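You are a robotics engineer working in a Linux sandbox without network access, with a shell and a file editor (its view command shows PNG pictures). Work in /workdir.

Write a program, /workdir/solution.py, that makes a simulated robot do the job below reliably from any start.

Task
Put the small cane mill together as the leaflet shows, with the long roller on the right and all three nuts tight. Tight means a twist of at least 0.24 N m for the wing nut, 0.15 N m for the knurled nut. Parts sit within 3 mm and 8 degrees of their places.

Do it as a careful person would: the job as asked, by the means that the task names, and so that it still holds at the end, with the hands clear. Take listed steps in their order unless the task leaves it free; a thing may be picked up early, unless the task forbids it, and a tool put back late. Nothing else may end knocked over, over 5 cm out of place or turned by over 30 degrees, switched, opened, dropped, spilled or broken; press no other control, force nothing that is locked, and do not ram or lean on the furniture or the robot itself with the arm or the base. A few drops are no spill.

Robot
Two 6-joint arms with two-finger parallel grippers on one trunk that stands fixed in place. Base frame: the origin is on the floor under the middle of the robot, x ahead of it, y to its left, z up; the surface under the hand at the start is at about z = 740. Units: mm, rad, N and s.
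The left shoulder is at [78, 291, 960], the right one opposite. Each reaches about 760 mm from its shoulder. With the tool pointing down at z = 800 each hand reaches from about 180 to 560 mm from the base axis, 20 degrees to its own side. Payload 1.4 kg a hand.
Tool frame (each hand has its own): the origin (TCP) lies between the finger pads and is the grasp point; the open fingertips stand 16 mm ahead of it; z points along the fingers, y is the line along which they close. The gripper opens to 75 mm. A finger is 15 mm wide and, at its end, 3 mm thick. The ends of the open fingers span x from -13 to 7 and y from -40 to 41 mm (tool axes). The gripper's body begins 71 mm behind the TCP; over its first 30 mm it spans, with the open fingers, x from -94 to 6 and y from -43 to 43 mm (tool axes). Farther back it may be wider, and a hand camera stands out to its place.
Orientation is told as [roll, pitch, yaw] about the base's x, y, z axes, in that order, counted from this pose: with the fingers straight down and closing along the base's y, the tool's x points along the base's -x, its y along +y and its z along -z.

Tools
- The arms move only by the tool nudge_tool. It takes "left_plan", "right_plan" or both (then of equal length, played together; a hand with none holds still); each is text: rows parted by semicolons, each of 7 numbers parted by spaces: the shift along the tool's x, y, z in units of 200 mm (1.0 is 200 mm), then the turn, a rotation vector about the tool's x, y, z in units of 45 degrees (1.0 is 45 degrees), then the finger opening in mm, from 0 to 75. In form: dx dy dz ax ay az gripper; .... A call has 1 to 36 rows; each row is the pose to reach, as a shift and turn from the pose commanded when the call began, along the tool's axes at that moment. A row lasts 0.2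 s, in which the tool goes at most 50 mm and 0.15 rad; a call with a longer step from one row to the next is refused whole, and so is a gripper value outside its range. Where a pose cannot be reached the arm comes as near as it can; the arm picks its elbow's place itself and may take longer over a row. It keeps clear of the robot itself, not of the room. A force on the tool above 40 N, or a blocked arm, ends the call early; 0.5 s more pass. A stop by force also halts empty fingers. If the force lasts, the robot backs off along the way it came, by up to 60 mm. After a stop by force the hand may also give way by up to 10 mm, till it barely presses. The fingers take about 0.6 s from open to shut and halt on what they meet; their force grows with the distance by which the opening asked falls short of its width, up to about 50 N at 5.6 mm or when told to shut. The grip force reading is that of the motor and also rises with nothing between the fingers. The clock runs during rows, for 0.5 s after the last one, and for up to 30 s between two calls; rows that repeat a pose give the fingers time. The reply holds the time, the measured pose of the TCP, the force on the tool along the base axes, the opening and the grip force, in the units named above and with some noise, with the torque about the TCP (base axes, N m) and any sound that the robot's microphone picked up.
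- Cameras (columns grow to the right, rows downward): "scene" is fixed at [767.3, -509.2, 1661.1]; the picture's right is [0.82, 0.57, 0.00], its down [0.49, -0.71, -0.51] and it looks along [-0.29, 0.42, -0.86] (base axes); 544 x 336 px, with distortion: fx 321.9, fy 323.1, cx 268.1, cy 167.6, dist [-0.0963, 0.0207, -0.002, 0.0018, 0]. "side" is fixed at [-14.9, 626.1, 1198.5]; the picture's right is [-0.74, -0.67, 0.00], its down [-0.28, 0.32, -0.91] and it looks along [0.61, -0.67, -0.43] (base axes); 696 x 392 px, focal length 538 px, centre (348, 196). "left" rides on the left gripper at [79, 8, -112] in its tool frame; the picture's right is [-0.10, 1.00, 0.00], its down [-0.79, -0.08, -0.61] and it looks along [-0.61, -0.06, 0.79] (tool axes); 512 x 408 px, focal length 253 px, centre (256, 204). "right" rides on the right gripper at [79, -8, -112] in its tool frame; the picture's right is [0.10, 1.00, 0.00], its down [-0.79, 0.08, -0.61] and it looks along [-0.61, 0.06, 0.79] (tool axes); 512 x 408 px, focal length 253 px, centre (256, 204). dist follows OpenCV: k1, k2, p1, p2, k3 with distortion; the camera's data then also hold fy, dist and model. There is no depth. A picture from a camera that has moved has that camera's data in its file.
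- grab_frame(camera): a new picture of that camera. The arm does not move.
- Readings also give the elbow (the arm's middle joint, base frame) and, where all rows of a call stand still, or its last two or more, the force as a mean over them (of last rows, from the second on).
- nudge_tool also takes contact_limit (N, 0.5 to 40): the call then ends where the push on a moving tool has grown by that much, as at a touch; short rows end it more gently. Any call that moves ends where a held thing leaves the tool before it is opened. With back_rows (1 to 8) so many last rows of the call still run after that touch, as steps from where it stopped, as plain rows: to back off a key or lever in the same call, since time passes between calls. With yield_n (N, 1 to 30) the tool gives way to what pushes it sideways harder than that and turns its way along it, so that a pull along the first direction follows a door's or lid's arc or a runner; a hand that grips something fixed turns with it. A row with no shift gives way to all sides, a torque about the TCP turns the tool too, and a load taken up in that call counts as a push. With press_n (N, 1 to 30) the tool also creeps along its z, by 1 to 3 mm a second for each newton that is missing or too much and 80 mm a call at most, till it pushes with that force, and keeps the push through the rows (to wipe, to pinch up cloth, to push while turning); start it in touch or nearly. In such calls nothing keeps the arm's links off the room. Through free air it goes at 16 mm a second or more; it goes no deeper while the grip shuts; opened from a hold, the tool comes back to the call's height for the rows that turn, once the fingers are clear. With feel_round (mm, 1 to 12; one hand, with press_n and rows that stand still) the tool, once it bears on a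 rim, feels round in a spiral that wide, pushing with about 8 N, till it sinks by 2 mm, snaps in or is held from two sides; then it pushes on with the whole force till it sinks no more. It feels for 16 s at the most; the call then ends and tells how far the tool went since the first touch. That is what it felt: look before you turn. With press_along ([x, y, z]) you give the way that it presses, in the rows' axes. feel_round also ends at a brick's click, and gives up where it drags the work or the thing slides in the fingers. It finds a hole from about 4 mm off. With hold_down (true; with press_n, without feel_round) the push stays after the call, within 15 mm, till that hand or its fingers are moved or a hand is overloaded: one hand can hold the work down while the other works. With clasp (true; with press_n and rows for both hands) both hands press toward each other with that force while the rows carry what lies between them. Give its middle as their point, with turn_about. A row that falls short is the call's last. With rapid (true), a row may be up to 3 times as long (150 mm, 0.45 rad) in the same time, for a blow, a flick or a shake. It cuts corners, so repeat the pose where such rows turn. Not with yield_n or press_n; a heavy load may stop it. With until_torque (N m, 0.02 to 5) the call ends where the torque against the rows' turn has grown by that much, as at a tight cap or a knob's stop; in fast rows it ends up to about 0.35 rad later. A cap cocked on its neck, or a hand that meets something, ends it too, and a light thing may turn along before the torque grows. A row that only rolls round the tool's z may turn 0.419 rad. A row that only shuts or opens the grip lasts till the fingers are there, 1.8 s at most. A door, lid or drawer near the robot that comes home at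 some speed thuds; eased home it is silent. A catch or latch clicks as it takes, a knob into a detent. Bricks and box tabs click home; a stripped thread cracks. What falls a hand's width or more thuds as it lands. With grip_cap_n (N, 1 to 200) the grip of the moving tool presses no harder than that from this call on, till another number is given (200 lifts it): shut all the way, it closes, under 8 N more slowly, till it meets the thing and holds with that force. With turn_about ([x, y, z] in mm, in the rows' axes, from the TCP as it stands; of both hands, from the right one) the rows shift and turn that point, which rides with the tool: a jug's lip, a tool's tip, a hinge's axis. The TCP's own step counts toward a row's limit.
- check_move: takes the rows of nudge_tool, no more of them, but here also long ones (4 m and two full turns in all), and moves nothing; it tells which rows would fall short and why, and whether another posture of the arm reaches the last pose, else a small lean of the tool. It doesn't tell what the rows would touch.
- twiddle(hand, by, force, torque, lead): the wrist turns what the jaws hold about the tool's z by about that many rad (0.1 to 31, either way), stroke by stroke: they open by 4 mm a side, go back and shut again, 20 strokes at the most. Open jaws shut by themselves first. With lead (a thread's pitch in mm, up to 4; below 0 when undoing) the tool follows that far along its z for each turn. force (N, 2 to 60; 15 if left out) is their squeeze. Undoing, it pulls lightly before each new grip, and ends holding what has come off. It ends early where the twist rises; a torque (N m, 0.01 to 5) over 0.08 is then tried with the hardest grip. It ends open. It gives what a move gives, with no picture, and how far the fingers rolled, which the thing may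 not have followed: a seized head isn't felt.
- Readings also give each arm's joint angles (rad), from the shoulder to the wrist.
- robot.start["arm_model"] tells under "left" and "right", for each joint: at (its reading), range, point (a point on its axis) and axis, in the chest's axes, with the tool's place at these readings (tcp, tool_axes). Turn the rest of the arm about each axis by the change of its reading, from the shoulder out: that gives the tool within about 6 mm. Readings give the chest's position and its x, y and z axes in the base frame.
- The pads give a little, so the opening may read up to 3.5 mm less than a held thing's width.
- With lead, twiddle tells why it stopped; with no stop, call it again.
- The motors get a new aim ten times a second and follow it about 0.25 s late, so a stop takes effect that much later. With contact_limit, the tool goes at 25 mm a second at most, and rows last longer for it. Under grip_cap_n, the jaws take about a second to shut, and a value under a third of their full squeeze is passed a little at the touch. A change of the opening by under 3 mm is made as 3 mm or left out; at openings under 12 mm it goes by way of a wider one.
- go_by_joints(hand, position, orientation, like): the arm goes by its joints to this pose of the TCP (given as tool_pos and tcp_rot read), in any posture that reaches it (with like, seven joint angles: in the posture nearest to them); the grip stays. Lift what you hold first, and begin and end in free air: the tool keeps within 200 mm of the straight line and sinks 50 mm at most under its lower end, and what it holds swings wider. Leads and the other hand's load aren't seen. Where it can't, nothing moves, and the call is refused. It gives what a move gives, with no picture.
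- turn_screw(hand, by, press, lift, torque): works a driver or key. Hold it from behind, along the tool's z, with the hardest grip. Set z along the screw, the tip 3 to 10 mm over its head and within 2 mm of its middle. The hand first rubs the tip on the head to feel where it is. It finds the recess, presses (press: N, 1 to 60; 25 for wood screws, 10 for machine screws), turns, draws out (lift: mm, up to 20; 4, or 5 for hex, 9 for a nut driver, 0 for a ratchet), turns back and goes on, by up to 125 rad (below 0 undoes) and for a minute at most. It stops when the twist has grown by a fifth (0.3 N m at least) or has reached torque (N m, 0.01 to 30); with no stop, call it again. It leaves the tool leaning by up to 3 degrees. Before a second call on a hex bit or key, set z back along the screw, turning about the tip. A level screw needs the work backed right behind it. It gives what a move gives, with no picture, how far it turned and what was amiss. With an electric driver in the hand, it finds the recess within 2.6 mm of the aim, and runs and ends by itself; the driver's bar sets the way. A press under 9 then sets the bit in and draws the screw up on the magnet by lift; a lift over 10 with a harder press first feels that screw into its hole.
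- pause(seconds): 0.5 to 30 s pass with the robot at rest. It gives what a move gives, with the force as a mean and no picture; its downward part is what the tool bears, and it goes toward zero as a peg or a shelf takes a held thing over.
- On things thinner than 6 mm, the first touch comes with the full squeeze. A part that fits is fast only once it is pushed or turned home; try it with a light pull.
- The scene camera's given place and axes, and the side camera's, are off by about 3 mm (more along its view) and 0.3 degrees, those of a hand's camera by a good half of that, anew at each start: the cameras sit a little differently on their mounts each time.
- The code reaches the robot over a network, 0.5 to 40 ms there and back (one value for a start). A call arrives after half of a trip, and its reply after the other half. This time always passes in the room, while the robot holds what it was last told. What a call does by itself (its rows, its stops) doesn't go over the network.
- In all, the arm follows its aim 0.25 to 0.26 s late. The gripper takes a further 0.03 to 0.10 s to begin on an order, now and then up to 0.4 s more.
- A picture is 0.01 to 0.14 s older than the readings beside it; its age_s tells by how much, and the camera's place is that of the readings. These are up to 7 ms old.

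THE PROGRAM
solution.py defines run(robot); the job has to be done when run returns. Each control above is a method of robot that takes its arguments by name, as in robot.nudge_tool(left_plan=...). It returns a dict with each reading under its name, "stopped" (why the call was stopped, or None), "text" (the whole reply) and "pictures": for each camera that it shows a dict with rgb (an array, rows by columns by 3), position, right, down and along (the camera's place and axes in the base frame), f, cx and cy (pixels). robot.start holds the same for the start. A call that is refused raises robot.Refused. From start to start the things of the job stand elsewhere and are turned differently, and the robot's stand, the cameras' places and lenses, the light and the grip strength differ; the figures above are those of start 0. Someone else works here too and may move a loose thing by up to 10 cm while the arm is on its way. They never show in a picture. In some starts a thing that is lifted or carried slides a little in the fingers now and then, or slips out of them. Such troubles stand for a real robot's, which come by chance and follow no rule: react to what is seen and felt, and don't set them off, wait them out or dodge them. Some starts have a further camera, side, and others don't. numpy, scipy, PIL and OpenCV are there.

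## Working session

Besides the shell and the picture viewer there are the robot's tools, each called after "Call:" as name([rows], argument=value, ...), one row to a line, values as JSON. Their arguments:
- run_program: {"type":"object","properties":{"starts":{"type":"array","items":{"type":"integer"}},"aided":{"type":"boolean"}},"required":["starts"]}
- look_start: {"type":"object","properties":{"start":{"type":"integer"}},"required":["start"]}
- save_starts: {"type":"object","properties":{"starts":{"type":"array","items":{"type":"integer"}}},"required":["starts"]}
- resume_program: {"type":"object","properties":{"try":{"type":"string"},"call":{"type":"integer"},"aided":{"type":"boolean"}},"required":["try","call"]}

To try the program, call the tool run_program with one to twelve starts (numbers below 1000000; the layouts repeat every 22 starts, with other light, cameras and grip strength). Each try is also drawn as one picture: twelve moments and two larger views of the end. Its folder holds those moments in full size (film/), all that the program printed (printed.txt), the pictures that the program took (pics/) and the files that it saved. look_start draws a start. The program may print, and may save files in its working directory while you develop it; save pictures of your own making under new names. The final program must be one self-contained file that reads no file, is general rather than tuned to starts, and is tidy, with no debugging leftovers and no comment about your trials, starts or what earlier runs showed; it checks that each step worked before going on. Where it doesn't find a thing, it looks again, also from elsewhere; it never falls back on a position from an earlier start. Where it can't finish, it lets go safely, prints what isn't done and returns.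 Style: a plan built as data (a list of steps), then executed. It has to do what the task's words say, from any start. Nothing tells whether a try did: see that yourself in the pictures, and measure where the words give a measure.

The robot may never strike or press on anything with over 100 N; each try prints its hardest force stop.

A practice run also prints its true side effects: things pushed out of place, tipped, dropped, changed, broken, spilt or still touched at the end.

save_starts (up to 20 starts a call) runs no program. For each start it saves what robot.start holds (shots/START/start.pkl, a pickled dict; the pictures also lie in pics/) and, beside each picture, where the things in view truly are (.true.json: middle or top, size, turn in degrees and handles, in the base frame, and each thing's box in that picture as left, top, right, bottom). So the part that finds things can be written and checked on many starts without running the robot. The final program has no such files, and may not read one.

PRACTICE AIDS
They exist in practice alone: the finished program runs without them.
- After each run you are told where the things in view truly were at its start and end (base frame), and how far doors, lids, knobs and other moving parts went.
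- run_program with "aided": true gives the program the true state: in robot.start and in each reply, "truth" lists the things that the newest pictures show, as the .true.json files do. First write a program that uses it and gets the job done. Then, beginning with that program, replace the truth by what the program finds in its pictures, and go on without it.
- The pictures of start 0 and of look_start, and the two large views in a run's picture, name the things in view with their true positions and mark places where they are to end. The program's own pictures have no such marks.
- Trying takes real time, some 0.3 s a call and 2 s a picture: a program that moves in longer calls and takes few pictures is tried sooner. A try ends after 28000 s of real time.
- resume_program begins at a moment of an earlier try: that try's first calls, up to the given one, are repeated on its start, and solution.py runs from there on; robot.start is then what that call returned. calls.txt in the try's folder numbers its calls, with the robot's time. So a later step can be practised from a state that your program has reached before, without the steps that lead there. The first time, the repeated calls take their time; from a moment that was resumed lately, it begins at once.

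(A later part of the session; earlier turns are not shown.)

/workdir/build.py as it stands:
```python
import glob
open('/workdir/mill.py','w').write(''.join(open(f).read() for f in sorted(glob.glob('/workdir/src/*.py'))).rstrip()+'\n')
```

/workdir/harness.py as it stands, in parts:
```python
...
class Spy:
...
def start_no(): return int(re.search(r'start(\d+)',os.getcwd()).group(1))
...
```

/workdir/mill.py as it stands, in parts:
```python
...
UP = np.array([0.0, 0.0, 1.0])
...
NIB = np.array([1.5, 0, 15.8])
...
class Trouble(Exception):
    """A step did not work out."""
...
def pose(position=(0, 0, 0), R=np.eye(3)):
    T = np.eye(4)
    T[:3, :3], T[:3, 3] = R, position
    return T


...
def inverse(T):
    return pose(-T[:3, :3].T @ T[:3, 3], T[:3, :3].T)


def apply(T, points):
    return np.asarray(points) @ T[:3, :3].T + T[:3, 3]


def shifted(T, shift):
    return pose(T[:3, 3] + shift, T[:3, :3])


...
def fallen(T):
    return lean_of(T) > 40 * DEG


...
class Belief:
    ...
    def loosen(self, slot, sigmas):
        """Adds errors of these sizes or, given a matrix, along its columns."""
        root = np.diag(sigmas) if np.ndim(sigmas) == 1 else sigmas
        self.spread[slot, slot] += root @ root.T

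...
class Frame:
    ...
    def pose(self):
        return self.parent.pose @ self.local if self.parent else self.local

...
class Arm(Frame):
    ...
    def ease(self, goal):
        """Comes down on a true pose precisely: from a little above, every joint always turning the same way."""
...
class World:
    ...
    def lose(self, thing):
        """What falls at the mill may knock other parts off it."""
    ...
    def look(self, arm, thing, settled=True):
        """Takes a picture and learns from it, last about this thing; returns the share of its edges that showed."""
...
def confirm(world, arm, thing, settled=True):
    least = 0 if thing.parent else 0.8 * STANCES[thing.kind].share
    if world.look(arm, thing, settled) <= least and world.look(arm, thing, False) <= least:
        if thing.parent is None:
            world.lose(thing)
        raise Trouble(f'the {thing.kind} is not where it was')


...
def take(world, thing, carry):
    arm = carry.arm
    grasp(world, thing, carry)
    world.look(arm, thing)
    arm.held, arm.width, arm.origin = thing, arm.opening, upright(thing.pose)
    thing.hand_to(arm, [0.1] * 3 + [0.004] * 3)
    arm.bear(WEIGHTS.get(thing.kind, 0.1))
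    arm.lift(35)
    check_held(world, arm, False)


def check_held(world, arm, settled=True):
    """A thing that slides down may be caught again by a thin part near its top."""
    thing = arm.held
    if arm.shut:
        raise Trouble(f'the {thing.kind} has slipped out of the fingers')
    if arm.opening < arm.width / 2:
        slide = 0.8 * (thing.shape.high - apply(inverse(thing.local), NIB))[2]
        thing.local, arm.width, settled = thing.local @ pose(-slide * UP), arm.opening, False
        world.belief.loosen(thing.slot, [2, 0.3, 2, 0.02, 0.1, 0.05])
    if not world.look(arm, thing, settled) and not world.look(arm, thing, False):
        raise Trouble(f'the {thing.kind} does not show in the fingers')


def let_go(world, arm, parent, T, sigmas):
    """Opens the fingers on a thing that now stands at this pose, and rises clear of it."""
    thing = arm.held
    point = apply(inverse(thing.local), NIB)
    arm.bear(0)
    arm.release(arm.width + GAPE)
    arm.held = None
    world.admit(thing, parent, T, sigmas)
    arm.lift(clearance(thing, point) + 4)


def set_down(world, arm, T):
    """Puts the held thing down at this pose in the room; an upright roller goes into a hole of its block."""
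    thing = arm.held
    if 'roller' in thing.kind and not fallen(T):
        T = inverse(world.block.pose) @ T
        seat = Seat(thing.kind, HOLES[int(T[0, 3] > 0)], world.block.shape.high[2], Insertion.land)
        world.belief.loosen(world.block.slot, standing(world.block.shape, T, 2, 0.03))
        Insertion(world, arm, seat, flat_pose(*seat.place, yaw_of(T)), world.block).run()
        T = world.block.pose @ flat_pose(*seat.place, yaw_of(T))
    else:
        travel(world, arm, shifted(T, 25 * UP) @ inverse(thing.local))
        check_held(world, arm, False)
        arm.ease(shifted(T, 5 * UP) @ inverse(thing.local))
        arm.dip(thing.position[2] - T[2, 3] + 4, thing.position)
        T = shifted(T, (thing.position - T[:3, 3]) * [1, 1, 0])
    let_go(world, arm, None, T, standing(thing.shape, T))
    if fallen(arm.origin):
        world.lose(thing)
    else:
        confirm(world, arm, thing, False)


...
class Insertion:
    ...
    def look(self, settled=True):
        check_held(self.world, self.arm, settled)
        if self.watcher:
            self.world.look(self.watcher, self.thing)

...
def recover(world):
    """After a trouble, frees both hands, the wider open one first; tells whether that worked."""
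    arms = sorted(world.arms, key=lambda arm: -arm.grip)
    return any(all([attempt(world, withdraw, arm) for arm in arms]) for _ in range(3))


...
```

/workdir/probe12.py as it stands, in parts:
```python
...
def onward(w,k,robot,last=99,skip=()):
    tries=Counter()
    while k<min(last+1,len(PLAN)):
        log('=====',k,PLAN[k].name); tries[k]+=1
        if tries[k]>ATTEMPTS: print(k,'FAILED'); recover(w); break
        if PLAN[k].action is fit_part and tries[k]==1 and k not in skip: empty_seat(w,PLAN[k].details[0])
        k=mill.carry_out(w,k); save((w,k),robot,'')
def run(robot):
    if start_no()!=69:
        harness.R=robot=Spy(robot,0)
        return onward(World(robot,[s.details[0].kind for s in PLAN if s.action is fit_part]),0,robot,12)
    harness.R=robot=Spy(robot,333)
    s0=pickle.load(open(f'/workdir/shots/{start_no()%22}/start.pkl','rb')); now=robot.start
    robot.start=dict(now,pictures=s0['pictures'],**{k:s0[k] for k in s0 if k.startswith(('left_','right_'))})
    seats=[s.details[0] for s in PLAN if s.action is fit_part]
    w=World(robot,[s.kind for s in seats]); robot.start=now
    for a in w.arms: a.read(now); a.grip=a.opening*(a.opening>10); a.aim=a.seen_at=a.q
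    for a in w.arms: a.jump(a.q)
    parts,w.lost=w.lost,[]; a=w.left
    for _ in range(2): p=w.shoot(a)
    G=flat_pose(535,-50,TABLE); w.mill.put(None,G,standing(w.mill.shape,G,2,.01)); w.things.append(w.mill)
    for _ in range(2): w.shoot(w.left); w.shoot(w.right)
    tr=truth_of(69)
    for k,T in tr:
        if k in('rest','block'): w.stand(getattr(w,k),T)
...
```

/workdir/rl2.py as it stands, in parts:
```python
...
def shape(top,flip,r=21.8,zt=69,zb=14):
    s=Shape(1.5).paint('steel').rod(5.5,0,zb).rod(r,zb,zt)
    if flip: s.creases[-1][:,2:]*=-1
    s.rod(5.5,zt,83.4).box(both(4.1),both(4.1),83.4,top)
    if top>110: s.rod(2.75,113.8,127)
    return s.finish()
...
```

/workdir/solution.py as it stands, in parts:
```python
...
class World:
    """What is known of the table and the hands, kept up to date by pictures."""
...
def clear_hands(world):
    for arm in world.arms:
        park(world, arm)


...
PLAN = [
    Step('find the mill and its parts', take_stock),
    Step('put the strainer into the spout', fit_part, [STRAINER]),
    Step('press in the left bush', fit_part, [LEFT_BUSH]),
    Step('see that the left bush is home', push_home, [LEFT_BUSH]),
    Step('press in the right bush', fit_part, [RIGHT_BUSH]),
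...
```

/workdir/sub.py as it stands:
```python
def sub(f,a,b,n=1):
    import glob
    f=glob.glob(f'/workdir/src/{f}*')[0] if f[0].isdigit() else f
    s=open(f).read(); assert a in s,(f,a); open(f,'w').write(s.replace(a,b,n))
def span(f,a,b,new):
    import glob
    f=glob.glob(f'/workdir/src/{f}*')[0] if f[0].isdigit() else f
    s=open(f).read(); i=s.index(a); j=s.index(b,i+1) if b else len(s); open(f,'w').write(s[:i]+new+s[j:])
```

View /workdir/v/a.png

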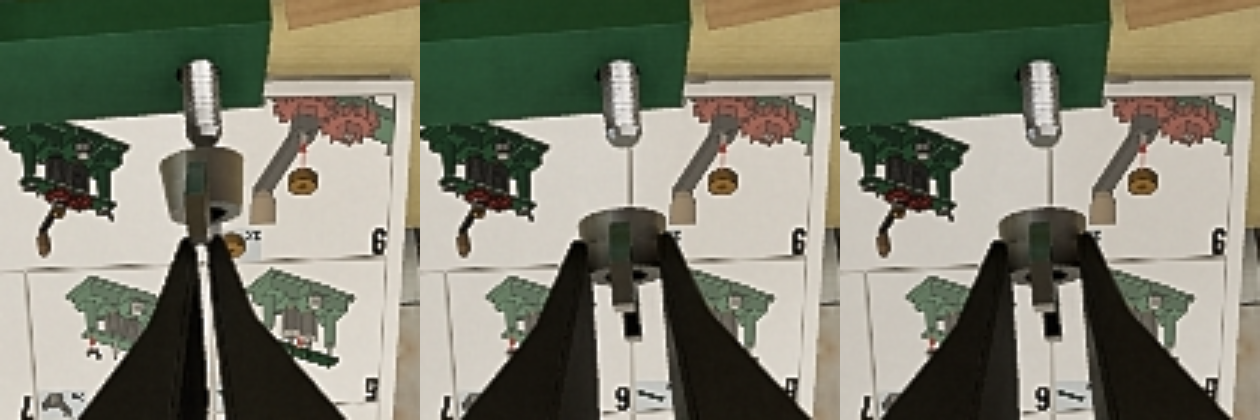

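```bash
cd /workdir && python3 - <<'E'
from sub import *
span('80','def check_held','def let_go','''def shows_held(world, arm, settled):
    """Tells whether the held thing shows in the fingers; one that slides down may be caught again near its top."""
    thing = arm.held
    if arm.shut:
        raise Trouble(f'the {thing.kind} has slipped out of the fingers')
    if arm.opening < arm.width / 2:
        slide = 0.8 * (thing.shape.high - apply(inverse(thing.local), NIB))[2]
        thing.local, arm.width, settled = thing.local @ pose(-slide * UP), arm.opening, False
        world.belief.loosen(thing.slot, [2, 0.3, 2, 0.02, 0.1, 0.05])
    return world.look(arm, thing, settled) or world.look(arm, thing, False)


def check_held(world, arm, settled=True):
    if not shows_held(world, arm, settled):
        raise Trouble(f'the {arm.held.kind} does not show in the fingers')


''')
sub('80','''    thing = arm.held
    if 'roller' in thing.kind and not fallen(T):
''','''    thing, stays = arm.held, not fallen(arm.origin)
    if 'roller' in thing.kind and not fallen(T):
''')
sub('80','''        check_held(world, arm, False)
        arm.ease(shifted(T, 5 * UP)''','''        stays = shows_held(world, arm, False) and stays
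        arm.ease(shifted(T, 5 * UP)''')
sub('80','''    if fallen(arm.origin):
        world.lose(thing)
    else:
        confirm(world, arm, thing, False)
''','''    if stays:
        confirm(world, arm, thing, False)
    else:
        world.lose(thing)
''')
sub('95','for arm in arms]) for _ in range(3))','for arm in arms]) for _ in range(4))')
sub('probe12.py',"a.grip=a.opening*(a.opening>10)","a.grip=a.opening*(a.opening>30); print(a.opening)")
E
python3 build.py; sed -n '/^def set_down/,/^def fetch/p' mill.py; cp probe12.py solution.py
```

```text
def set_down(world, arm, T):
    """Puts the held thing down at this pose in the room; an upright roller goes into a hole of its block."""
    thing, stays = arm.held, not fallen(arm.origin)
    if 'roller' in thing.kind and not fallen(T):
        T = inverse(world.block.pose) @ T
        seat = Seat(thing.kind, HOLES[int(T[0, 3] > 0)], world.block.shape.high[2], Insertion.land)
        world.belief.loosen(world.block.slot, standing(world.block.shape, T, 2, 0.03))
        Insertion(world, arm, seat, flat_pose(*seat.place, yaw_of(T)), world.block).run()
        T = world.block.pose @ flat_pose(*seat.place, yaw_of(T))
    else:
        travel(world, arm, shifted(T, 25 * UP) @ inverse(thing.local))
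        stays = shows_held(world, arm, False) and stays
        arm.ease(shifted(T, 5 * UP) @ inverse(thing.local))
        arm.dip(thing.position[2] - T[2, 3] + 4, thing.position)
        T = shifted(T, (thing.position - T[:3, 3]) * [1, 1, 0])
    let_go(world, arm, None, T, standing(thing.shape, T))
    if stays:
        confirm(world, arm, thing, False)
    else:
        world.lose(thing)


def fetch(world, kind, goals, rise):
```

Call:
resume_program(try="076_start69", call=334, aided=true)

```text
start 69: the program ran to its end; ended at 2096 s after 778 calls; force stops 0; side effects: none; picture: runs/078_start69/film.png
truly, at the start (base frame, mm): brass bush middle [538.0, 106.0, 750.0], turned -71.0 degrees; short roller middle [629.0, 177.0, 799.0], turned -78.0 degrees; mill gear middle [605.0, -232.0, 749.0], turned -114.0 degrees; brass bush middle [461.0, 175.0, 750.0], turned -69.0 degrees; long roller middle [643.0, 106.0, 811.0], turned -78.0 degrees; mill gear middle [618.0, -325.0, 749.0], turned -107.0 degrees; bridge plate middle [365.0, 88.0, 757.0], turned -80.0 degrees; mill crank middle [526.0, -249.0, 770.0], turned -86.0 degrees; drain strainer middle [434.0, 251.0, 755.0], turned -107.0 degrees; wing nut middle [422.0, -111.0, 750.0], turned -32.0 degrees; wing nut middle [423.0, -227.0, 750.0], turned 16.0 degrees; knurled nut middle [442.0, -341.0, 747.0], turned -77.0 degrees; bridge rest middle [365.0, 88.0, 746.0], turned -80.0 degrees; drilled block middle [636.0, 141.0, 751.0], turned -78.0 degrees
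truly, at the end (base frame, mm): short roller middle [535.0, -27.0, 838.0], turned -104.0 degrees; mill gear middle [534.0, -74.0, 879.0], turned -164.0 degrees; long roller middle [535.0, -74.0, 850.0], turned -166.0 degrees; mill gear middle [535.0, -27.0, 880.0], turned -6.0 degrees; bridge plate middle [535.0, -50.0, 863.0], turned -90.0 degrees; mill crank middle [584.0, -60.0, 919.0], turned 16.0 degrees; drain strainer middle [476.0, -51.0, 795.0], turned -132.0 degrees; wing nut middle [535.0, 35.0, 879.0], turned -6.0 degrees; wing nut middle [535.0, -135.0, 879.0], turned 18.0 degrees; knurled nut middle [535.0, -74.0, 910.0], turned -63.0 degrees; bridge rest middle [365.0, 88.0, 746.0], turned -80.0 degrees
13.8
74.9
  the wing nut is not in its seat
empty wing nut lost
  the gear is not in its seat
empty gear lost
  the gear is not in its seat
empty gear lost
  the crank is not in its seat
empty crank lost
  the knurled nut is not in its seat
empty knurled nut lost
```

```bash
cd /workdir && awk '/turn the crank/{p=1} p&&/look . crank|drag/' runs/078_start69/log.txt | sed 's/  */ /g' | cut -c1-150; grep -A12 "EMPTY SEAT" runs/078_start69/log.txt | grep "look" | awk '{print $4,$5,$6,$7,$8,$9}' | tr '\n' ';'; cat > probe13.py <<'E'
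import sys; sys.path.insert(0,'/workdir')
from probe12 import *
def run(robot):
    harness.R=robot=Spy(robot,0)
    w=World(robot,[s.details[0].kind for s in PLAN if s.action is fit_part])
    onward(w,0,robot,11)
    real=mill.take
    def take(w,t,c):
        if len(w.tried)>1: return real(w,t,c)
        d=np.array([0,0,13.5 if start_no()%2 else 15])
        real(w,t,c._replace(grip=c.grip._replace(point=tuple(c.grip.point+d),width=3),tool=shifted(c.tool,d)))
        print('pinched',c.arm.opening); t.local=t.local@pose(d); c.arm.width=14
    mill.take=take
    onward(w,12,robot,12,[12]); onward(w,14,robot,14,[14]); clear_hands(w)
E
cp probe13.py solution.py
```

```text
#1087 2060s look r crank OK 0.44/244 mill 0.64 [ -0.8 -25.5 150.6] lean 1.4 yaw 45 | err [-0.7 1. 1.6] tilt 0 yaw 46.0
#1093 2067s look r crank OK 0.55/260 mill 0.69 [ 0.2 -25.8 150. ] lean 0.1 yaw 46 | err [-0.8 -0.3 2. ] tilt 0 yaw 46.0
#1094 2069s drag r moved [-2.5 1.6 -0.1] turn -14 F [14. 3.6 4.5] M [-0.06 0.06 0.22] open 24.7
#1095 2069s look r crank OK 0.59/260 mill 0.68 [ 0. -25.7 150. ] lean 0.4 yaw 31 | err [-0.4 0.2 1. ] tilt 0 yaw 31.0
#1096 2071s drag r moved [-2.7 0.7 0.1] turn -15 F [9. 2.4 2.6] M [-0.04 0.14 0.19] open 24.7
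#1099 2075s look r crank OK 0.67/260 mill 0.65 [ -0.5 -25.8 150.1] lean 0.3 yaw 16 | err [ 0.4 -0.4 1.1] tilt 0 yaw 16.0
l wing nut NO 0.06/108 mill;l wing nut uns NO 0.05/105;r wing nut NO 0.14/93 mill;r wing nut uns NO 0.17/106;r wing nut uns OK 0.64/180;l gear NO 0.07/260 mill 0.65;l gear uns NO 0.11/260 mill;r gear NO 0.08/260 mill 0.61;r gear uns NO 0.09/260 mill;r gear uns OK 0.53/260 mill;l gear NO 0.12/260 mill 0.64;l gear uns NO 0.13/256 mill;r gear NO 0.09/260 mill 0.64;r gear uns NO 0.08/260 mill;r gear uns OK 0.57/260 mill;l crank NO 0.18/260 mill 0.61;l crank uns NO 0.22/260 mill;r crank NO 0.17/260 mill 0.62;r crank uns NO 0.19/260 mill;r crank uns OK 0.80/260 mill;l knurled nut NO 0.15/83 mill;l knurled nut uns NO 0.15/86;r knurled nut NO 0.20/79 mill;r knurled nut uns NO 0.19/78;r knurled nut uns OK 0.82/136;
```

Call:
run_program(starts=[3,10,13,20], aided=true)

```text
start 3: the program ran to its end; ended at 849 s after 528 calls; force stops 0; side effects: none; picture: runs/079_start3/film.png
truly, at the start (base frame, mm): brass bush middle [538.0, 106.0, 750.0], turned -71.0 degrees; short roller middle [629.0, 177.0, 799.0], turned -78.0 degrees; mill gear middle [605.0, -232.0, 749.0], turned -114.0 degrees; brass bush middle [461.0, 175.0, 750.0], turned -69.0 degrees; long roller middle [643.0, 106.0, 811.0], turned -78.0 degrees; mill gear middle [618.0, -325.0, 749.0], turned -107.0 degrees; bridge plate middle [365.0, 88.0, 757.0], turned -80.0 degrees; mill crank middle [526.0, -249.0, 770.0], turned -86.0 degrees; drain strainer middle [434.0, 251.0, 755.0], turned -107.0 degrees; wing nut middle [422.0, -111.0, 750.0], turned -32.0 degrees; wing nut middle [423.0, -227.0, 750.0], turned 16.0 degrees; knurled nut middle [442.0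, -341.0, 747.0], turned -77.0 degrees
truly, at the end (base frame, mm): brass bush middle [535.0, -74.0, 791.0], turned -49.0 degrees; short roller middle [535.0, -26.0, 838.0], turned -119.0 degrees; mill gear middle [605.0, -232.0, 749.0], turned -114.0 degrees; brass bush middle [535.0, -26.0, 791.0], turned -82.0 degrees; long roller middle [535.0, -74.0, 850.0], turned -135.0 degrees; mill gear middle [618.0, -325.0, 749.0], turned -107.0 degrees; bridge plate middle [535.0, -50.0, 863.0], turned -90.0 degrees; mill crank middle [526.0, -249.0, 770.0], turned -86.0 degrees; drain strainer middle [476.0, -50.0, 795.0], turned -153.0 degrees; wing nut middle [535.0, -135.0, 886.0], turned 40.0 degrees; wing nut middle [535.0, 35.0, 886.0], turned 6.0 degrees; knurled nut middle [442.0, -341.0, 747.0], turned -77.0 degrees; bridge rest middle [365.0, 88.0, 746.0], turned -80.0 degrees
  the strainer is not in its seat
empty strainer lost
  the bush is not in its seat
empty bush lost
  the bush is not in its seat
empty bush lost
  the short roller is not in its seat
empty short roller lost
  the long roller is not in its seat
empty long roller lost
  the plate is not in its seat
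empty plate lost
  the wing nut has slipped out of the fingers
  the wing nut has slipped out of the fingers

start 10: the program ran to its end; ended at 940 s after 579 calls; force stops 0; side effects: none; picture: runs/079_start10/film.png
truly, at the start (base frame, mm): brass bush middle [463.0, 134.0, 750.0], turned -80.0 degrees; short roller middle [673.0, 154.0, 799.0], turned -112.0 degrees; mill gear middle [642.0, -208.0, 749.0], turned -59.0 degrees; brass bush middle [523.0, 170.0, 750.0], turned -95.0 degrees; long roller middle [646.0, 87.0, 811.0], turned -112.0 degrees; mill gear middle [611.0, -348.0, 749.0], turned -59.0 degrees; bridge plate middle [382.0, 93.0, 757.0], turned -85.0 degrees; mill crank middle [527.0, -312.0, 770.0], turned -84.0 degrees; drain strainer middle [466.0, 204.0, 755.0], turned -64.0 degrees; wing nut middle [427.0, -128.0, 750.0], turned 12.0 degrees; wing nut middle [427.0, -261.0, 750.0], turned -19.0 degrees; knurled nut middle [445.0, -367.0, 747.0], turned -106.0 degrees; bridge rest middle [382.0, 93.0, 746.0], turned -85.0 degrees
truly, at the end (base frame, mm): brass bush middle [535.0, -26.0, 791.0], turned -77.0 degrees; short roller middle [536.0, -26.0, 838.0], turned -119.0 degrees; mill gear middle [642.0, -208.0, 749.0], turned -59.0 degrees; brass bush middle [535.0, -74.0, 791.0], turned -126.0 degrees; long roller middle [535.0, -74.0, 851.0], turned -135.0 degrees; mill gear middle [611.0, -348.0, 749.0], turned -59.0 degrees; bridge plate middle [536.0, -50.0, 863.0], turned -90.0 degrees; mill crank middle [527.0, -312.0, 770.0], turned -84.0 degrees; drain strainer middle [476.0, -50.0, 795.0], turned -99.0 degrees; wing nut middle [535.0, 35.0, 886.0], turned 6.0 degrees; wing nut middle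 [535.0, -135.0, 886.0], turned 39.0 degrees; knurled nut middle [445.0, -367.0, 747.0], turned -106.0 degrees; bridge rest middle [381.0, 93.0, 746.0], turned -85.0 degrees
  the strainer is not in its seat
empty strainer lost
  the bush is not in its seat
empty bush lost
  the bush is not in its seat
empty bush lost
  the short roller is not in its seat
empty short roller lost
  the long roller is not in its seat
empty long roller lost
  the left arm was stopped: stopped in row 9 (left hand): the held thing left the tool; the commanded pose is now the measured one
  the plate is not in its seat
empty plate lost
  the wing nut has slipped out of the fingers
  the wing nut has slipped out of the fingers

start 13: the program ran to its end; ended at 794 s after 509 calls; force stops 0; side effects: none; picture: runs/079_start13/film.png
truly, at the start (base frame, mm): brass bush middle [446.0, 38.0, 750.0], turned -80.0 degrees; short roller middle [642.0, 185.0, 799.0], turned -89.0 degrees; mill gear middle [690.0, -216.0, 749.0], turned -97.0 degrees; brass bush middle [524.0, 130.0, 750.0], turned -59.0 degrees; long roller middle [644.0, 113.0, 811.0], turned -89.0 degrees; mill gear middle [611.0, -370.0, 749.0], turned -59.0 degrees; bridge plate middle [409.0, 192.0, 757.0], turned -92.0 degrees; mill crank middle [409.0, -159.0, 770.0], turned -72.0 degrees; drain strainer middle [478.0, 234.0, 755.0], turned -95.0 degrees; wing nut middle [531.0, -267.0, 750.0], turned -1.0 degrees; wing nut middle [342.0, -248.0, 750.0], turned 46.0 degrees; knurled nut middle [421.0, -385.0, 747.0], turned -71.0 degrees; bridge rest middle [409.0, 192.0, 746.0], turned -92.0 degrees; drilled block middle [643.0, 149.0, 751.0], turned -89.0 degrees
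truly, at the end (base frame, mm): brass bush middle [534.0, -26.0, 791.0], turned -37.0 degrees; short roller middle [535.0, -26.0, 838.0], turned -120.0 degrees; mill gear middle [690.0, -216.0, 749.0], turned -97.0 degrees; brass bush middle [535.0, -74.0, 791.0], turned -79.0 degrees; long roller middle [535.0, -74.0, 851.0], turned -134.0 degrees; mill gear middle [611.0, -370.0, 749.0], turned -59.0 degrees; bridge plate middle [534.0, -51.0, 863.0], turned -90.0 degrees; mill crank middle [409.0, -159.0, 770.0], turned -72.0 degrees; drain strainer middle [476.0, -50.0, 795.0], turned -122.0 degrees; wing nut middle [535.0, -135.0, 886.0], turned 40.0 degrees; wing nut middle [535.0, 35.0, 886.0], turned 6.0 degrees; knurled nut middle [421.0, -385.0, 747.0], turned -71.0 degrees; bridge rest middle [409.0, 192.0, 746.0], turned -92.0 degrees
  the strainer is not in its seat
empty strainer lost
  the bush is not in its seat
empty bush lost
  the bush is not in its seat
empty bush lost
  the short roller is not in its seat
empty short roller lost
  the long roller is not in its seat
empty long roller lost
  the plate is not in its seat
empty plate lost
  the wing nut has slipped out of the fingers
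  the wing nut has slipped out of the fingers

start 20: the program ran to its end; ended at 917 s after 556 calls; force stops 0; side effects: none; picture: runs/079_start20/film.png
truly, at the start (base frame, mm): brass bush middle [433.0, 2.0, 750.0], turned -111.0 degrees; short roller middle [633.0, 212.0, 799.0], turned -70.0 degrees; mill gear middle [667.0, -105.0, 749.0], turned -56.0 degrees; brass bush middle [534.0, 183.0, 750.0], turned -101.0 degrees; long roller middle [657.0, 144.0, 811.0], turned -70.0 degrees; mill gear middle [636.0, -198.0, 749.0], turned -82.0 degrees; bridge plate middle [432.0, 222.0, 757.0], turned -75.0 degrees; mill crank middle [530.0, -252.0, 770.0], turned -84.0 degrees; drain strainer middle [558.0, 267.0, 755.0], turned -79.0 degrees; wing nut middle [403.0, -110.0, 750.0], turned -42.0 degrees; wing nut middle [362.0, -199.0, 750.0], turned 9.0 degrees; knurled nut middle [580.0, -306.0, 747.0], turned -121.0 degrees; bridge rest middle [432.0, 222.0, 746.0], turned -75.0 degrees
truly, at the end (base frame, mm): brass bush middle [534.0, -26.0, 791.0], turned -33.0 degrees; short roller middle [535.0, -26.0, 838.0], turned -121.0 degrees; mill gear middle [667.0, -105.0, 749.0], turned -56.0 degrees; brass bush middle [535.0, -74.0, 791.0], turned -132.0 degrees; long roller middle [535.0, -74.0, 850.0], turned -135.0 degrees; mill gear middle [636.0, -198.0, 749.0], turned -82.0 degrees; bridge plate middle [535.0, -50.0, 863.0], turned -90.0 degrees; mill crank middle [530.0, -252.0, 770.0], turned -84.0 degrees; drain strainer middle [475.0, -50.0, 795.0], turned -155.0 degrees; wing nut middle [535.0, 35.0, 886.0], turned 5.0 degrees; wing nut middle [535.0, -135.0, 886.0], turned 39.0 degrees; knurled nut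 middle [580.0, -306.0, 747.0], turned -121.0 degrees; bridge rest middle [433.0, 222.0, 746.0], turned -75.0 degrees
  the strainer is not in its seat
empty strainer lost
  the bush is not in its seat
empty bush lost
  the bush is not in its seat
empty bush lost
  the short roller is not in its seat
empty short roller lost
  the long roller is not in its seat
empty long roller lost
  the plate is not in its seat
empty plate lost
  the wing nut has slipped out of the fingers
  the wing nut has slipped out of the fingers
```

```bash
cd /workdir && cp old/mill075.py solution.py; for s in 3 10 13 20; do grep -B4 "TROUBLE the wing nut has" runs/079_start$s/log.txt | grep -v glide | sed 's/  */ /g' | cut -c1-150; done; grep -h "set_grip" runs/07[089]*/log.txt | awk '{print $NF}' | sort -n | head -12 | tr '\n' ' '; grep -h -A6 "left the tool" runs/0[567]*/log.txt | grep -o "open [0-9.]*" | sort | uniq -c
```

```text
#381 596s set_grip l 0.0 moved [0.1 0.1 0. ] F [ 0.8 -1.3 -1.1] open 0.0
#382 596s look l wing nut OK 0.44/135 mill 0.44 [-113. -61. -0.1] lean 0.2 yaw 148 | err [-4.3 1.5 0.2] tilt 0 yaw -32.0
#383 599s lift l 35.0 moved [ 1.1 0.5 32.6] F [ 2. -3.3 -0.9] open 0.0
#383 599s TROUBLE the wing nut has slipped out of the fingers @ shows_held < check_held < take < fetch < fit_part
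--
#459 730s set_grip r 0.0 moved [-0.1 0.1 0.1] F [ 1.4 1.2 -1.1] open 0.0
#460 730s look r wing nut OK 0.58/124 mill 0.50 [-113.1 -60.5 0.2] lean 0.4 yaw -32 | err [-4.4 1.9 0.5] tilt 0 yaw -32.0
#461 733s lift r 35.0 moved [ 1.8 1.4 33.5] F [ 3. 2.7 -0.9] open 0.0
#461 733s TROUBLE the wing nut has slipped out of the fingers @ shows_held < check_held < take < fetch < fit_part
#437 700s set_grip r 0.0 moved [ 0.3 -0.4 0.2] F [-1.2 -0.7 -1.4] open 0.0
#438 700s look r wing nut OK 0.45/144 mill 0.40 [-108.3 -78.5 -0.4] lean 0.6 yaw 12 | err [-9.4 3.6 0.1] tilt 0 yaw 12.0
#439 703s lift r 35.0 moved [ 1.7 0.9 36.3] F [-0.1 -0.2 -1.6] open 0.0
#439 703s TROUBLE the wing nut has slipped out of the fingers @ shows_held < check_held < take < fetch < fit_part
--
#517 838s set_grip r 0.0 moved [0.1 0.4 0.1] F [-1.4 -1.4 -1.7] open 0.0
#518 838s look r wing nut OK 0.56/136 mill 0.54 [-109. -211.7 -0.5] lean 0.8 yaw 161 | err [-9.3 3.5 0.2] tilt 0 yaw -19.0
#519 842s lift r 35.0 moved [ 1. -0.1 34.9] F [-0.7 0.2 -0.7] open 0.0
#519 842s TROUBLE the wing nut has slipped out of the fingers @ shows_held < check_held < take < fetch < fit_part
#383 594s set_grip r 0.0 moved [-0. 0. 0.1] F [ 0.5 0.6 -0.5] open 0.0
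#384 594s look r wing nut OK 0.49/129 mill 0.63 [-193.6 -198.9 -0.5] lean 0.4 yaw 46 | err [-3.1 -2.9 -0.1] tilt 0 yaw 46.0
#385 597s lift r 35.0 moved [ 4. -0.7 37. ] F [ 0.3 1.3 -2.1] open 0.0
#385 597s TROUBLE the wing nut has slipped out of the fingers @ shows_held < check_held < take < fetch < fit_part
--
#449 699s set_grip r 0.0 moved [0. 0.3 0.1] F [-1.3 -0.6 0.2] open 0.0
#450 699s look r wing nut OK 0.61/125 mill 0.50 [ -4.1 -218.1 -0.5] lean 0.3 yaw -1 | err [-3. -7. -0.] tilt 0 yaw -1.0
#451 702s lift r 35.0 moved [ 1.2 -0.6 32.7] F [-1.4 0.5 -2.3] open 0.0
#451 702s TROUBLE the wing nut has slipped out of the fingers @ shows_held < check_held < take < fetch < fit_part
#410 666s set_grip l 0.0 moved [-0.1 1.1 -0.4] F [ 1.9 -4.9 -1.9] open 0.0
#411 666s look l wing nut OK 0.52/135 mill 0.37 [-132.2 -60.6 -0.1] lean 0.2 yaw 138 | err [-2.8 0.8 0.2] tilt 0 yaw -42.0
#412 670s lift l 35.0 moved [-0.5 0.7 31.4] F [ 0.1 0.2 -2.7] open 0.0
#412 670s TROUBLE the wing nut has slipped out of the fingers @ shows_held < check_held < take < fetch < fit_part
--
#495 816s set_grip r 0.0 moved [0. 0.4 0.2] F [-0.3 -0.7 -1.1] open 0.0
#496 816s look r wing nut OK 0.62/129 mill 0.59 [-173.7 -148.9 0.5] lean 0.4 yaw 9 | err [-3.2 1.4 0.6] tilt 0 yaw 9.0
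#497 819s lift r 35.0 moved [ 0.9 0.6 34.2] F [ 0.7 -0.9 -0.2] open 0.0
#497 819s TROUBLE the wing nut has slipped out of the fingers @ shows_held < check_held < take < fetch < fit_part
0.0 0.0 0.0 0.0 0.0 0.0 0.0 0.0 7.8 7.8 8.0 8.0       2 open 0.0
      1 open 13.9
      1 open 14.0
      3 open 14.1
      1 open 14.2
      3 open 14.4
      1 open 14.5
      1 open 14.6
      1 open 14.8
      6 open 15.0
      3 open 15.1
      1 open 15.2
      2 open 15.4
      2 open 15.5
      1 open 16.2
     10 open 16.3
      7 open 16.5
      1 open 18.9
      1 open 19.9
      6 open 2.6
      1 open 20.6
      1 open 20.8
      1 open 21.2
      1 open 21.8
      1 open 22.0
      1 open 23.5
      4 open 24.4
      1 open 3.2
      1 open 34.6
      1 open 34.9
      1 open 5.8
      1 open 52.8
      1 open 53.6
      1 open 54.4
      1 open 6.1
      1 open 6.6
      1 open 7.0
      1 open 7.5
      1 open 7.7
      1 open 7.8
```

```bash
cd /workdir && for f in $(grep -l "left the tool" runs/*/log.txt); do echo -n "$f: "; grep -A14 "STOPPED.*left the tool" $f | grep -o "STOPPED\|open [0-9.]*" | tr '\n' ' ' | sed 's/open //g' | cut -c1-150; echo; done; grep -A8 "STOPPED" runs/079_start10/log.txt | sed 's/  */ /g' | cut -c1-140
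```

```text
runs/029_start2/log.txt: STOPPED 0.0 0.0 0.0 0.0 0.0 0.0 

runs/029_start3/log.txt: STOPPED 18.0 18.0 18.0 STOPPED 7.5 6.5 5.5 4.4 3.4 2.6 STOPPED 2.4 2.4 2.4 2.4 2.4 2.4 

runs/029_start4/log.txt: STOPPED 15.1 15.1 15.1 15.1 15.1 15.1 

runs/029_start5/log.txt: STOPPED 33.6 33.6 33.6 

runs/029_start7/log.txt: STOPPED 18.0 18.0 18.0 

runs/042_start9/log.txt: STOPPED 2.4 STOPPED 13.8 

runs/051_start10/log.txt: STOPPED 16.2 34.7 

runs/051_start12/log.txt: STOPPED 16.3 16.3 16.3 16.5 16.3 16.7 STOPPED 15.5 34.9 STOPPED 14.6 14.5 13.9 13.8 13.8 13.8 STOPPED 23.5 21.8 20.6 2.6 STOPPED 15.1 15.1 15.1 15.0 1

runs/051_start13/log.txt: STOPPED 6.6 STOPPED STOPPED 7.0 33.0 STOPPED 14.1 14.1 14.1 14.1 14.1 14.1 STOPPED 5.8 STOPPED 53.6 STOPPED 34.7 STOPPED 18.9 6.1 34.1 STOPPED 2.6 STO

runs/053_start14/log.txt: STOPPED 54.0 STOPPED 16.5 16.5 16.5 16.5 16.5 16.5 16.5 16.5 16.5 16.5 16.5 16.5 

runs/053_start15/log.txt: STOPPED 16.3 15.2 14.8 34.0 15.9 

runs/053_start16/log.txt: STOPPED 46.9 

runs/053_start17/log.txt: STOPPED 52.8 38.8 16.4 

runs/055_start1/log.txt: STOPPED 37.8 

runs/059_start16/log.txt: STOPPED 

runs/062_start40/log.txt: STOPPED 0.0 14.4 14.4 14.0 14.2 13.8 STOPPED 0.0 3.2 14.4 14.6 14.0 14.0 STOPPED 22.0 14.0 14.2 14.4 14.0 14.0 14.2 14.4 STOPPED STOPPED 24.4 24.4 24.

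runs/062_start41/log.txt: STOPPED 16.3 16.3 16.3 16.3 16.3 16.3 16.3 16.3 16.3 16.3 16.3 16.3 16.3 16.3 

runs/062_start43/log.txt: STOPPED 16.5 34.6 15.5 15.8 34.6 15.5 15.8 

runs/066_start45/log.txt: STOPPED 

runs/066_start47/log.txt: STOPPED STOPPED 15.0 15.0 15.0 15.0 15.0 15.0 15.0 15.0 15.0 15.0 15.0 15.0 15.0 14.8 

runs/070_start50/log.txt: STOPPED 

runs/070_start53/log.txt: STOPPED STOPPED 2.6 2.6 15.4 15.4 15.4 15.4 15.4 15.4 15.4 15.4 15.4 15.4 STOPPED 54.4 34.9 16.0 15.0 

runs/079_start10/log.txt: STOPPED 

#186 297s STOPPED stopped in row 12 (left hand): the arm was blocked; the commanded pose is now the measured one
#189 299s press l 30.0 moved [-0.7 -0.4 -9.2] F [ 0.6 -0.6 0.2] open 24.6
#190 299s look l bush uns OK 0.70/90 mill 0.58 [ -0.2 -23.5 40.4] lean 0.1 yaw -32 | err [-9.8 4.9 -0.1] tilt 0 yaw -126.0
#191 299s look r bush NO None mill 0.43 [ -0.2 -23.5 40.4] lean 0.1 yaw -32 | err [-9.8 4.9 -0.1] tilt 0 yaw -126.0
#193 304s glide l moved [-1. 1.1 18.6] F [-0.9 1.3 -1.4] open 42.6
#193 304s lift l 24.0 moved [-1. 1.1 18.6] F [-0.9 1.3 -1.4] open 42.6
#194 304s look l bush OK 0.80/120 mill 0.59 [ 0. -23.8 40.3] lean 0.3 yaw -30 | err [-9.6 4.6 -0.2] tilt 0 yaw -126.0
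#195 304s look r bush OK 0.49/68 mill 0.41 [ -0.1 -23.6 40.4] lean 0.3 yaw -30 | err [-9.7 4.9 -0.1] tilt 0 yaw -126.0
#195 304s ===== 5 see that the right bush is home
--
#280 441s STOPPED stopped in row 9 (left hand): the held thing left the tool; the commanded pose is now the measured one
#282 443s TROUBLE the left arm was stopped: stopped in row 9 (left hand): the held thing left the tool; the commanded pose is now the measur
#287 452s travel l [ 300. 380. 1020.] miss [ 1. -2. -1.] cpu 0.3 sim 6
#288 453s ===== 8 stand the long roller on the right
#291 458s shoot left fing 0.86 fing 0.98 mill 0.60 cran 0.70 gear 0.29 gear 0.38 bloc 0.63 stra 0.66 bush 0.69 shor 0.51
#291 458s found long roller [635. 94. 789.] yaw 71 lean 0 dir 0 off 13 | err [-9.4 5.5 -0.2] tilt 0 yaw -113.0
#291 458s still lost []
#294 463s shoot left fing 0.77 fing 0.95 mill 0.58 plat 0.73 rest 0.62 gear 0.36 bloc 0.60 knur 0.58 wing 0.66 wing 0.55 stra 0.56 shor 0.56
#297 467s shoot left fing 0.90 fing 0.98 mill 0.61 gear 0.25 gear 0.37 bloc 0.63 shor 0.61
```

```bash
cd /workdir && ls && ls old | tail -8 && python3 build.py && wc -l mill.py && diff mill.py old/mill075.py | head -200
```

```text
Cs.pkl
__pycache__
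acc.py
build.py
bushes.py
cal.pkl
cal1.py
cal2.py
col1.py
cyc.py
data.py
det1.py
det2.py
det3.py
det4.py
dev.py
dips.py
e1.py
e2.py
e3.py
edge1.py
err1.py
err2.py
err3.py
fall.py
fing.py
fing2.py
fm1.py
full.py
gate1.py
grip1.py
harness.py
init_base.py
kin.py
kin0.py
kn.pkl
kn1.py
kn2.py
lg.sh
mill.py
mills.pkl
mills.py
miss.py
miss40.pkl
miss41.pkl
models.py
old
ov.py
path1.py
pics
pl2.py
plan1.py
plan2.py
plate1.py
plate2.py
plate3.py
plate4.py
plate5.py
probe.pkl
probe1.py
probe10.py
probe11.py
probe12.py
probe13.py
probe2.py
probe3.py
probe4.py
probe5.py
probe6.py
probe7.py
probe8.py
probe9.py
proto.py
rl1.py
rl2.py
rob.py
roll1.py
runs
sheet.py
shots
show.py
showcal.py
slides.py
snug.py
snug2.py
solution.py
src
srch.py
srch0.py
srch1.py
srch2.py
st1.py
start0
strokes.py
sub.py
sw.py
t1.py
t2.py
t3.py
t4.py
t5.py
tr.py
v
vf.py
vf2.py
vis.py
wn1.py
mill075.py
src054
src062
src066
src069
src072
src075
src_029
2509 mill.py
841,845d840
<     @property
<     def shut(self):
<         """Tells whether the fingers have met, with nothing between them."""
<         return self.opening < 1
< 
1864,1875d1858
< def shows_held(world, arm, settled):
<     """Tells whether the held thing shows in the fingers; one that slides down may be caught again near its top."""
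<     thing = arm.held
<     if arm.shut:
<         raise Trouble(f'the {thing.kind} has slipped out of the fingers')
<     if arm.opening < arm.width / 2:
<         slide = 0.8 * (thing.shape.high - apply(inverse(thing.local), NIB))[2]
<         thing.local, arm.width, settled = thing.local @ pose(-slide * UP), arm.opening, False
<         world.belief.loosen(thing.slot, [2, 0.3, 2, 0.02, 0.1, 0.05])
<     return world.look(arm, thing, settled) or world.look(arm, thing, False)
< 
< 
1877c1860,1862
<     if not shows_held(world, arm, settled):
---
>     if arm.opening < arm.width / 2:
>         raise Trouble(f'the {arm.held.kind} has slipped out of the fingers')
>     if not world.look(arm, arm.held, settled) and not world.look(arm, arm.held, False):
1894c1879
<     thing, stays = arm.held, not fallen(arm.origin)
---
>     thing = arm.held
1903c1888
<         stays = shows_held(world, arm, False) and stays
---
>         check_held(world, arm, False)
1908,1910c1893
<     if stays:
<         confirm(world, arm, thing, False)
<     else:
---
>     if fallen(arm.origin):
1911a1895,1896
>     else:
>         confirm(world, arm, thing, False)
2370,2374d2354
<     def way_left():
<         world.belief.loosen(crank.slot, CRANK_PLAY)
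<         confirm(world, spanner.arm, crank)
<         return min(0, wrap(yaw - yaw_of(world.on_mill(crank))))
< 
2378c2358,2361
<         if way_left() > -2.5 * DEG:
---
>         world.belief.loosen(crank.slot, CRANK_PLAY)
>         confirm(world, spanner.arm, crank)
>         angle = wrap(yaw - yaw_of(world.on_mill(crank)))
>         if angle > -2 * DEG:
2381,2384c2364,2366
<         for share in (0.5, 1):
<             angle, before = share * way_left(), heading_of(spanner.arm.pose)
<             spanner.turn(spanner.arm.pose, (0, max(angle, spanner.last - before)))
<             crank.local = crank.local @ flat_pose(yaw=wrap(heading_of(spanner.arm.pose) - before))
---
>         before = heading_of(spanner.arm.pose)
>         spanner.turn(spanner.arm.pose, (0, max(angle, spanner.last - before)))
>         crank.local = crank.local @ flat_pose(yaw=wrap(heading_of(spanner.arm.pose) - before))
2403,2405c2385
<     if arm.held:
<         arm.relax()
<     if arm.held and arm.shut:
---
>     if arm.held and arm.opening < arm.width / 2:
2408c2388
<         if thing.seat and np.linalg.norm(world.on_mill(thing)[:2, 3] - thing.seat.place[:2]) < 12:
---
>         if thing.seat and np.linalg.norm(world.on_mill(thing)[:2, 3] - thing.seat.place[:2]) < 4:
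2412a2393
>         arm.relax()
2426c2407
<     return any(all([attempt(world, withdraw, arm) for arm in arms]) for _ in range(4))
---
>     return any(all([attempt(world, withdraw, arm) for arm in arms]) for _ in range(3))
```

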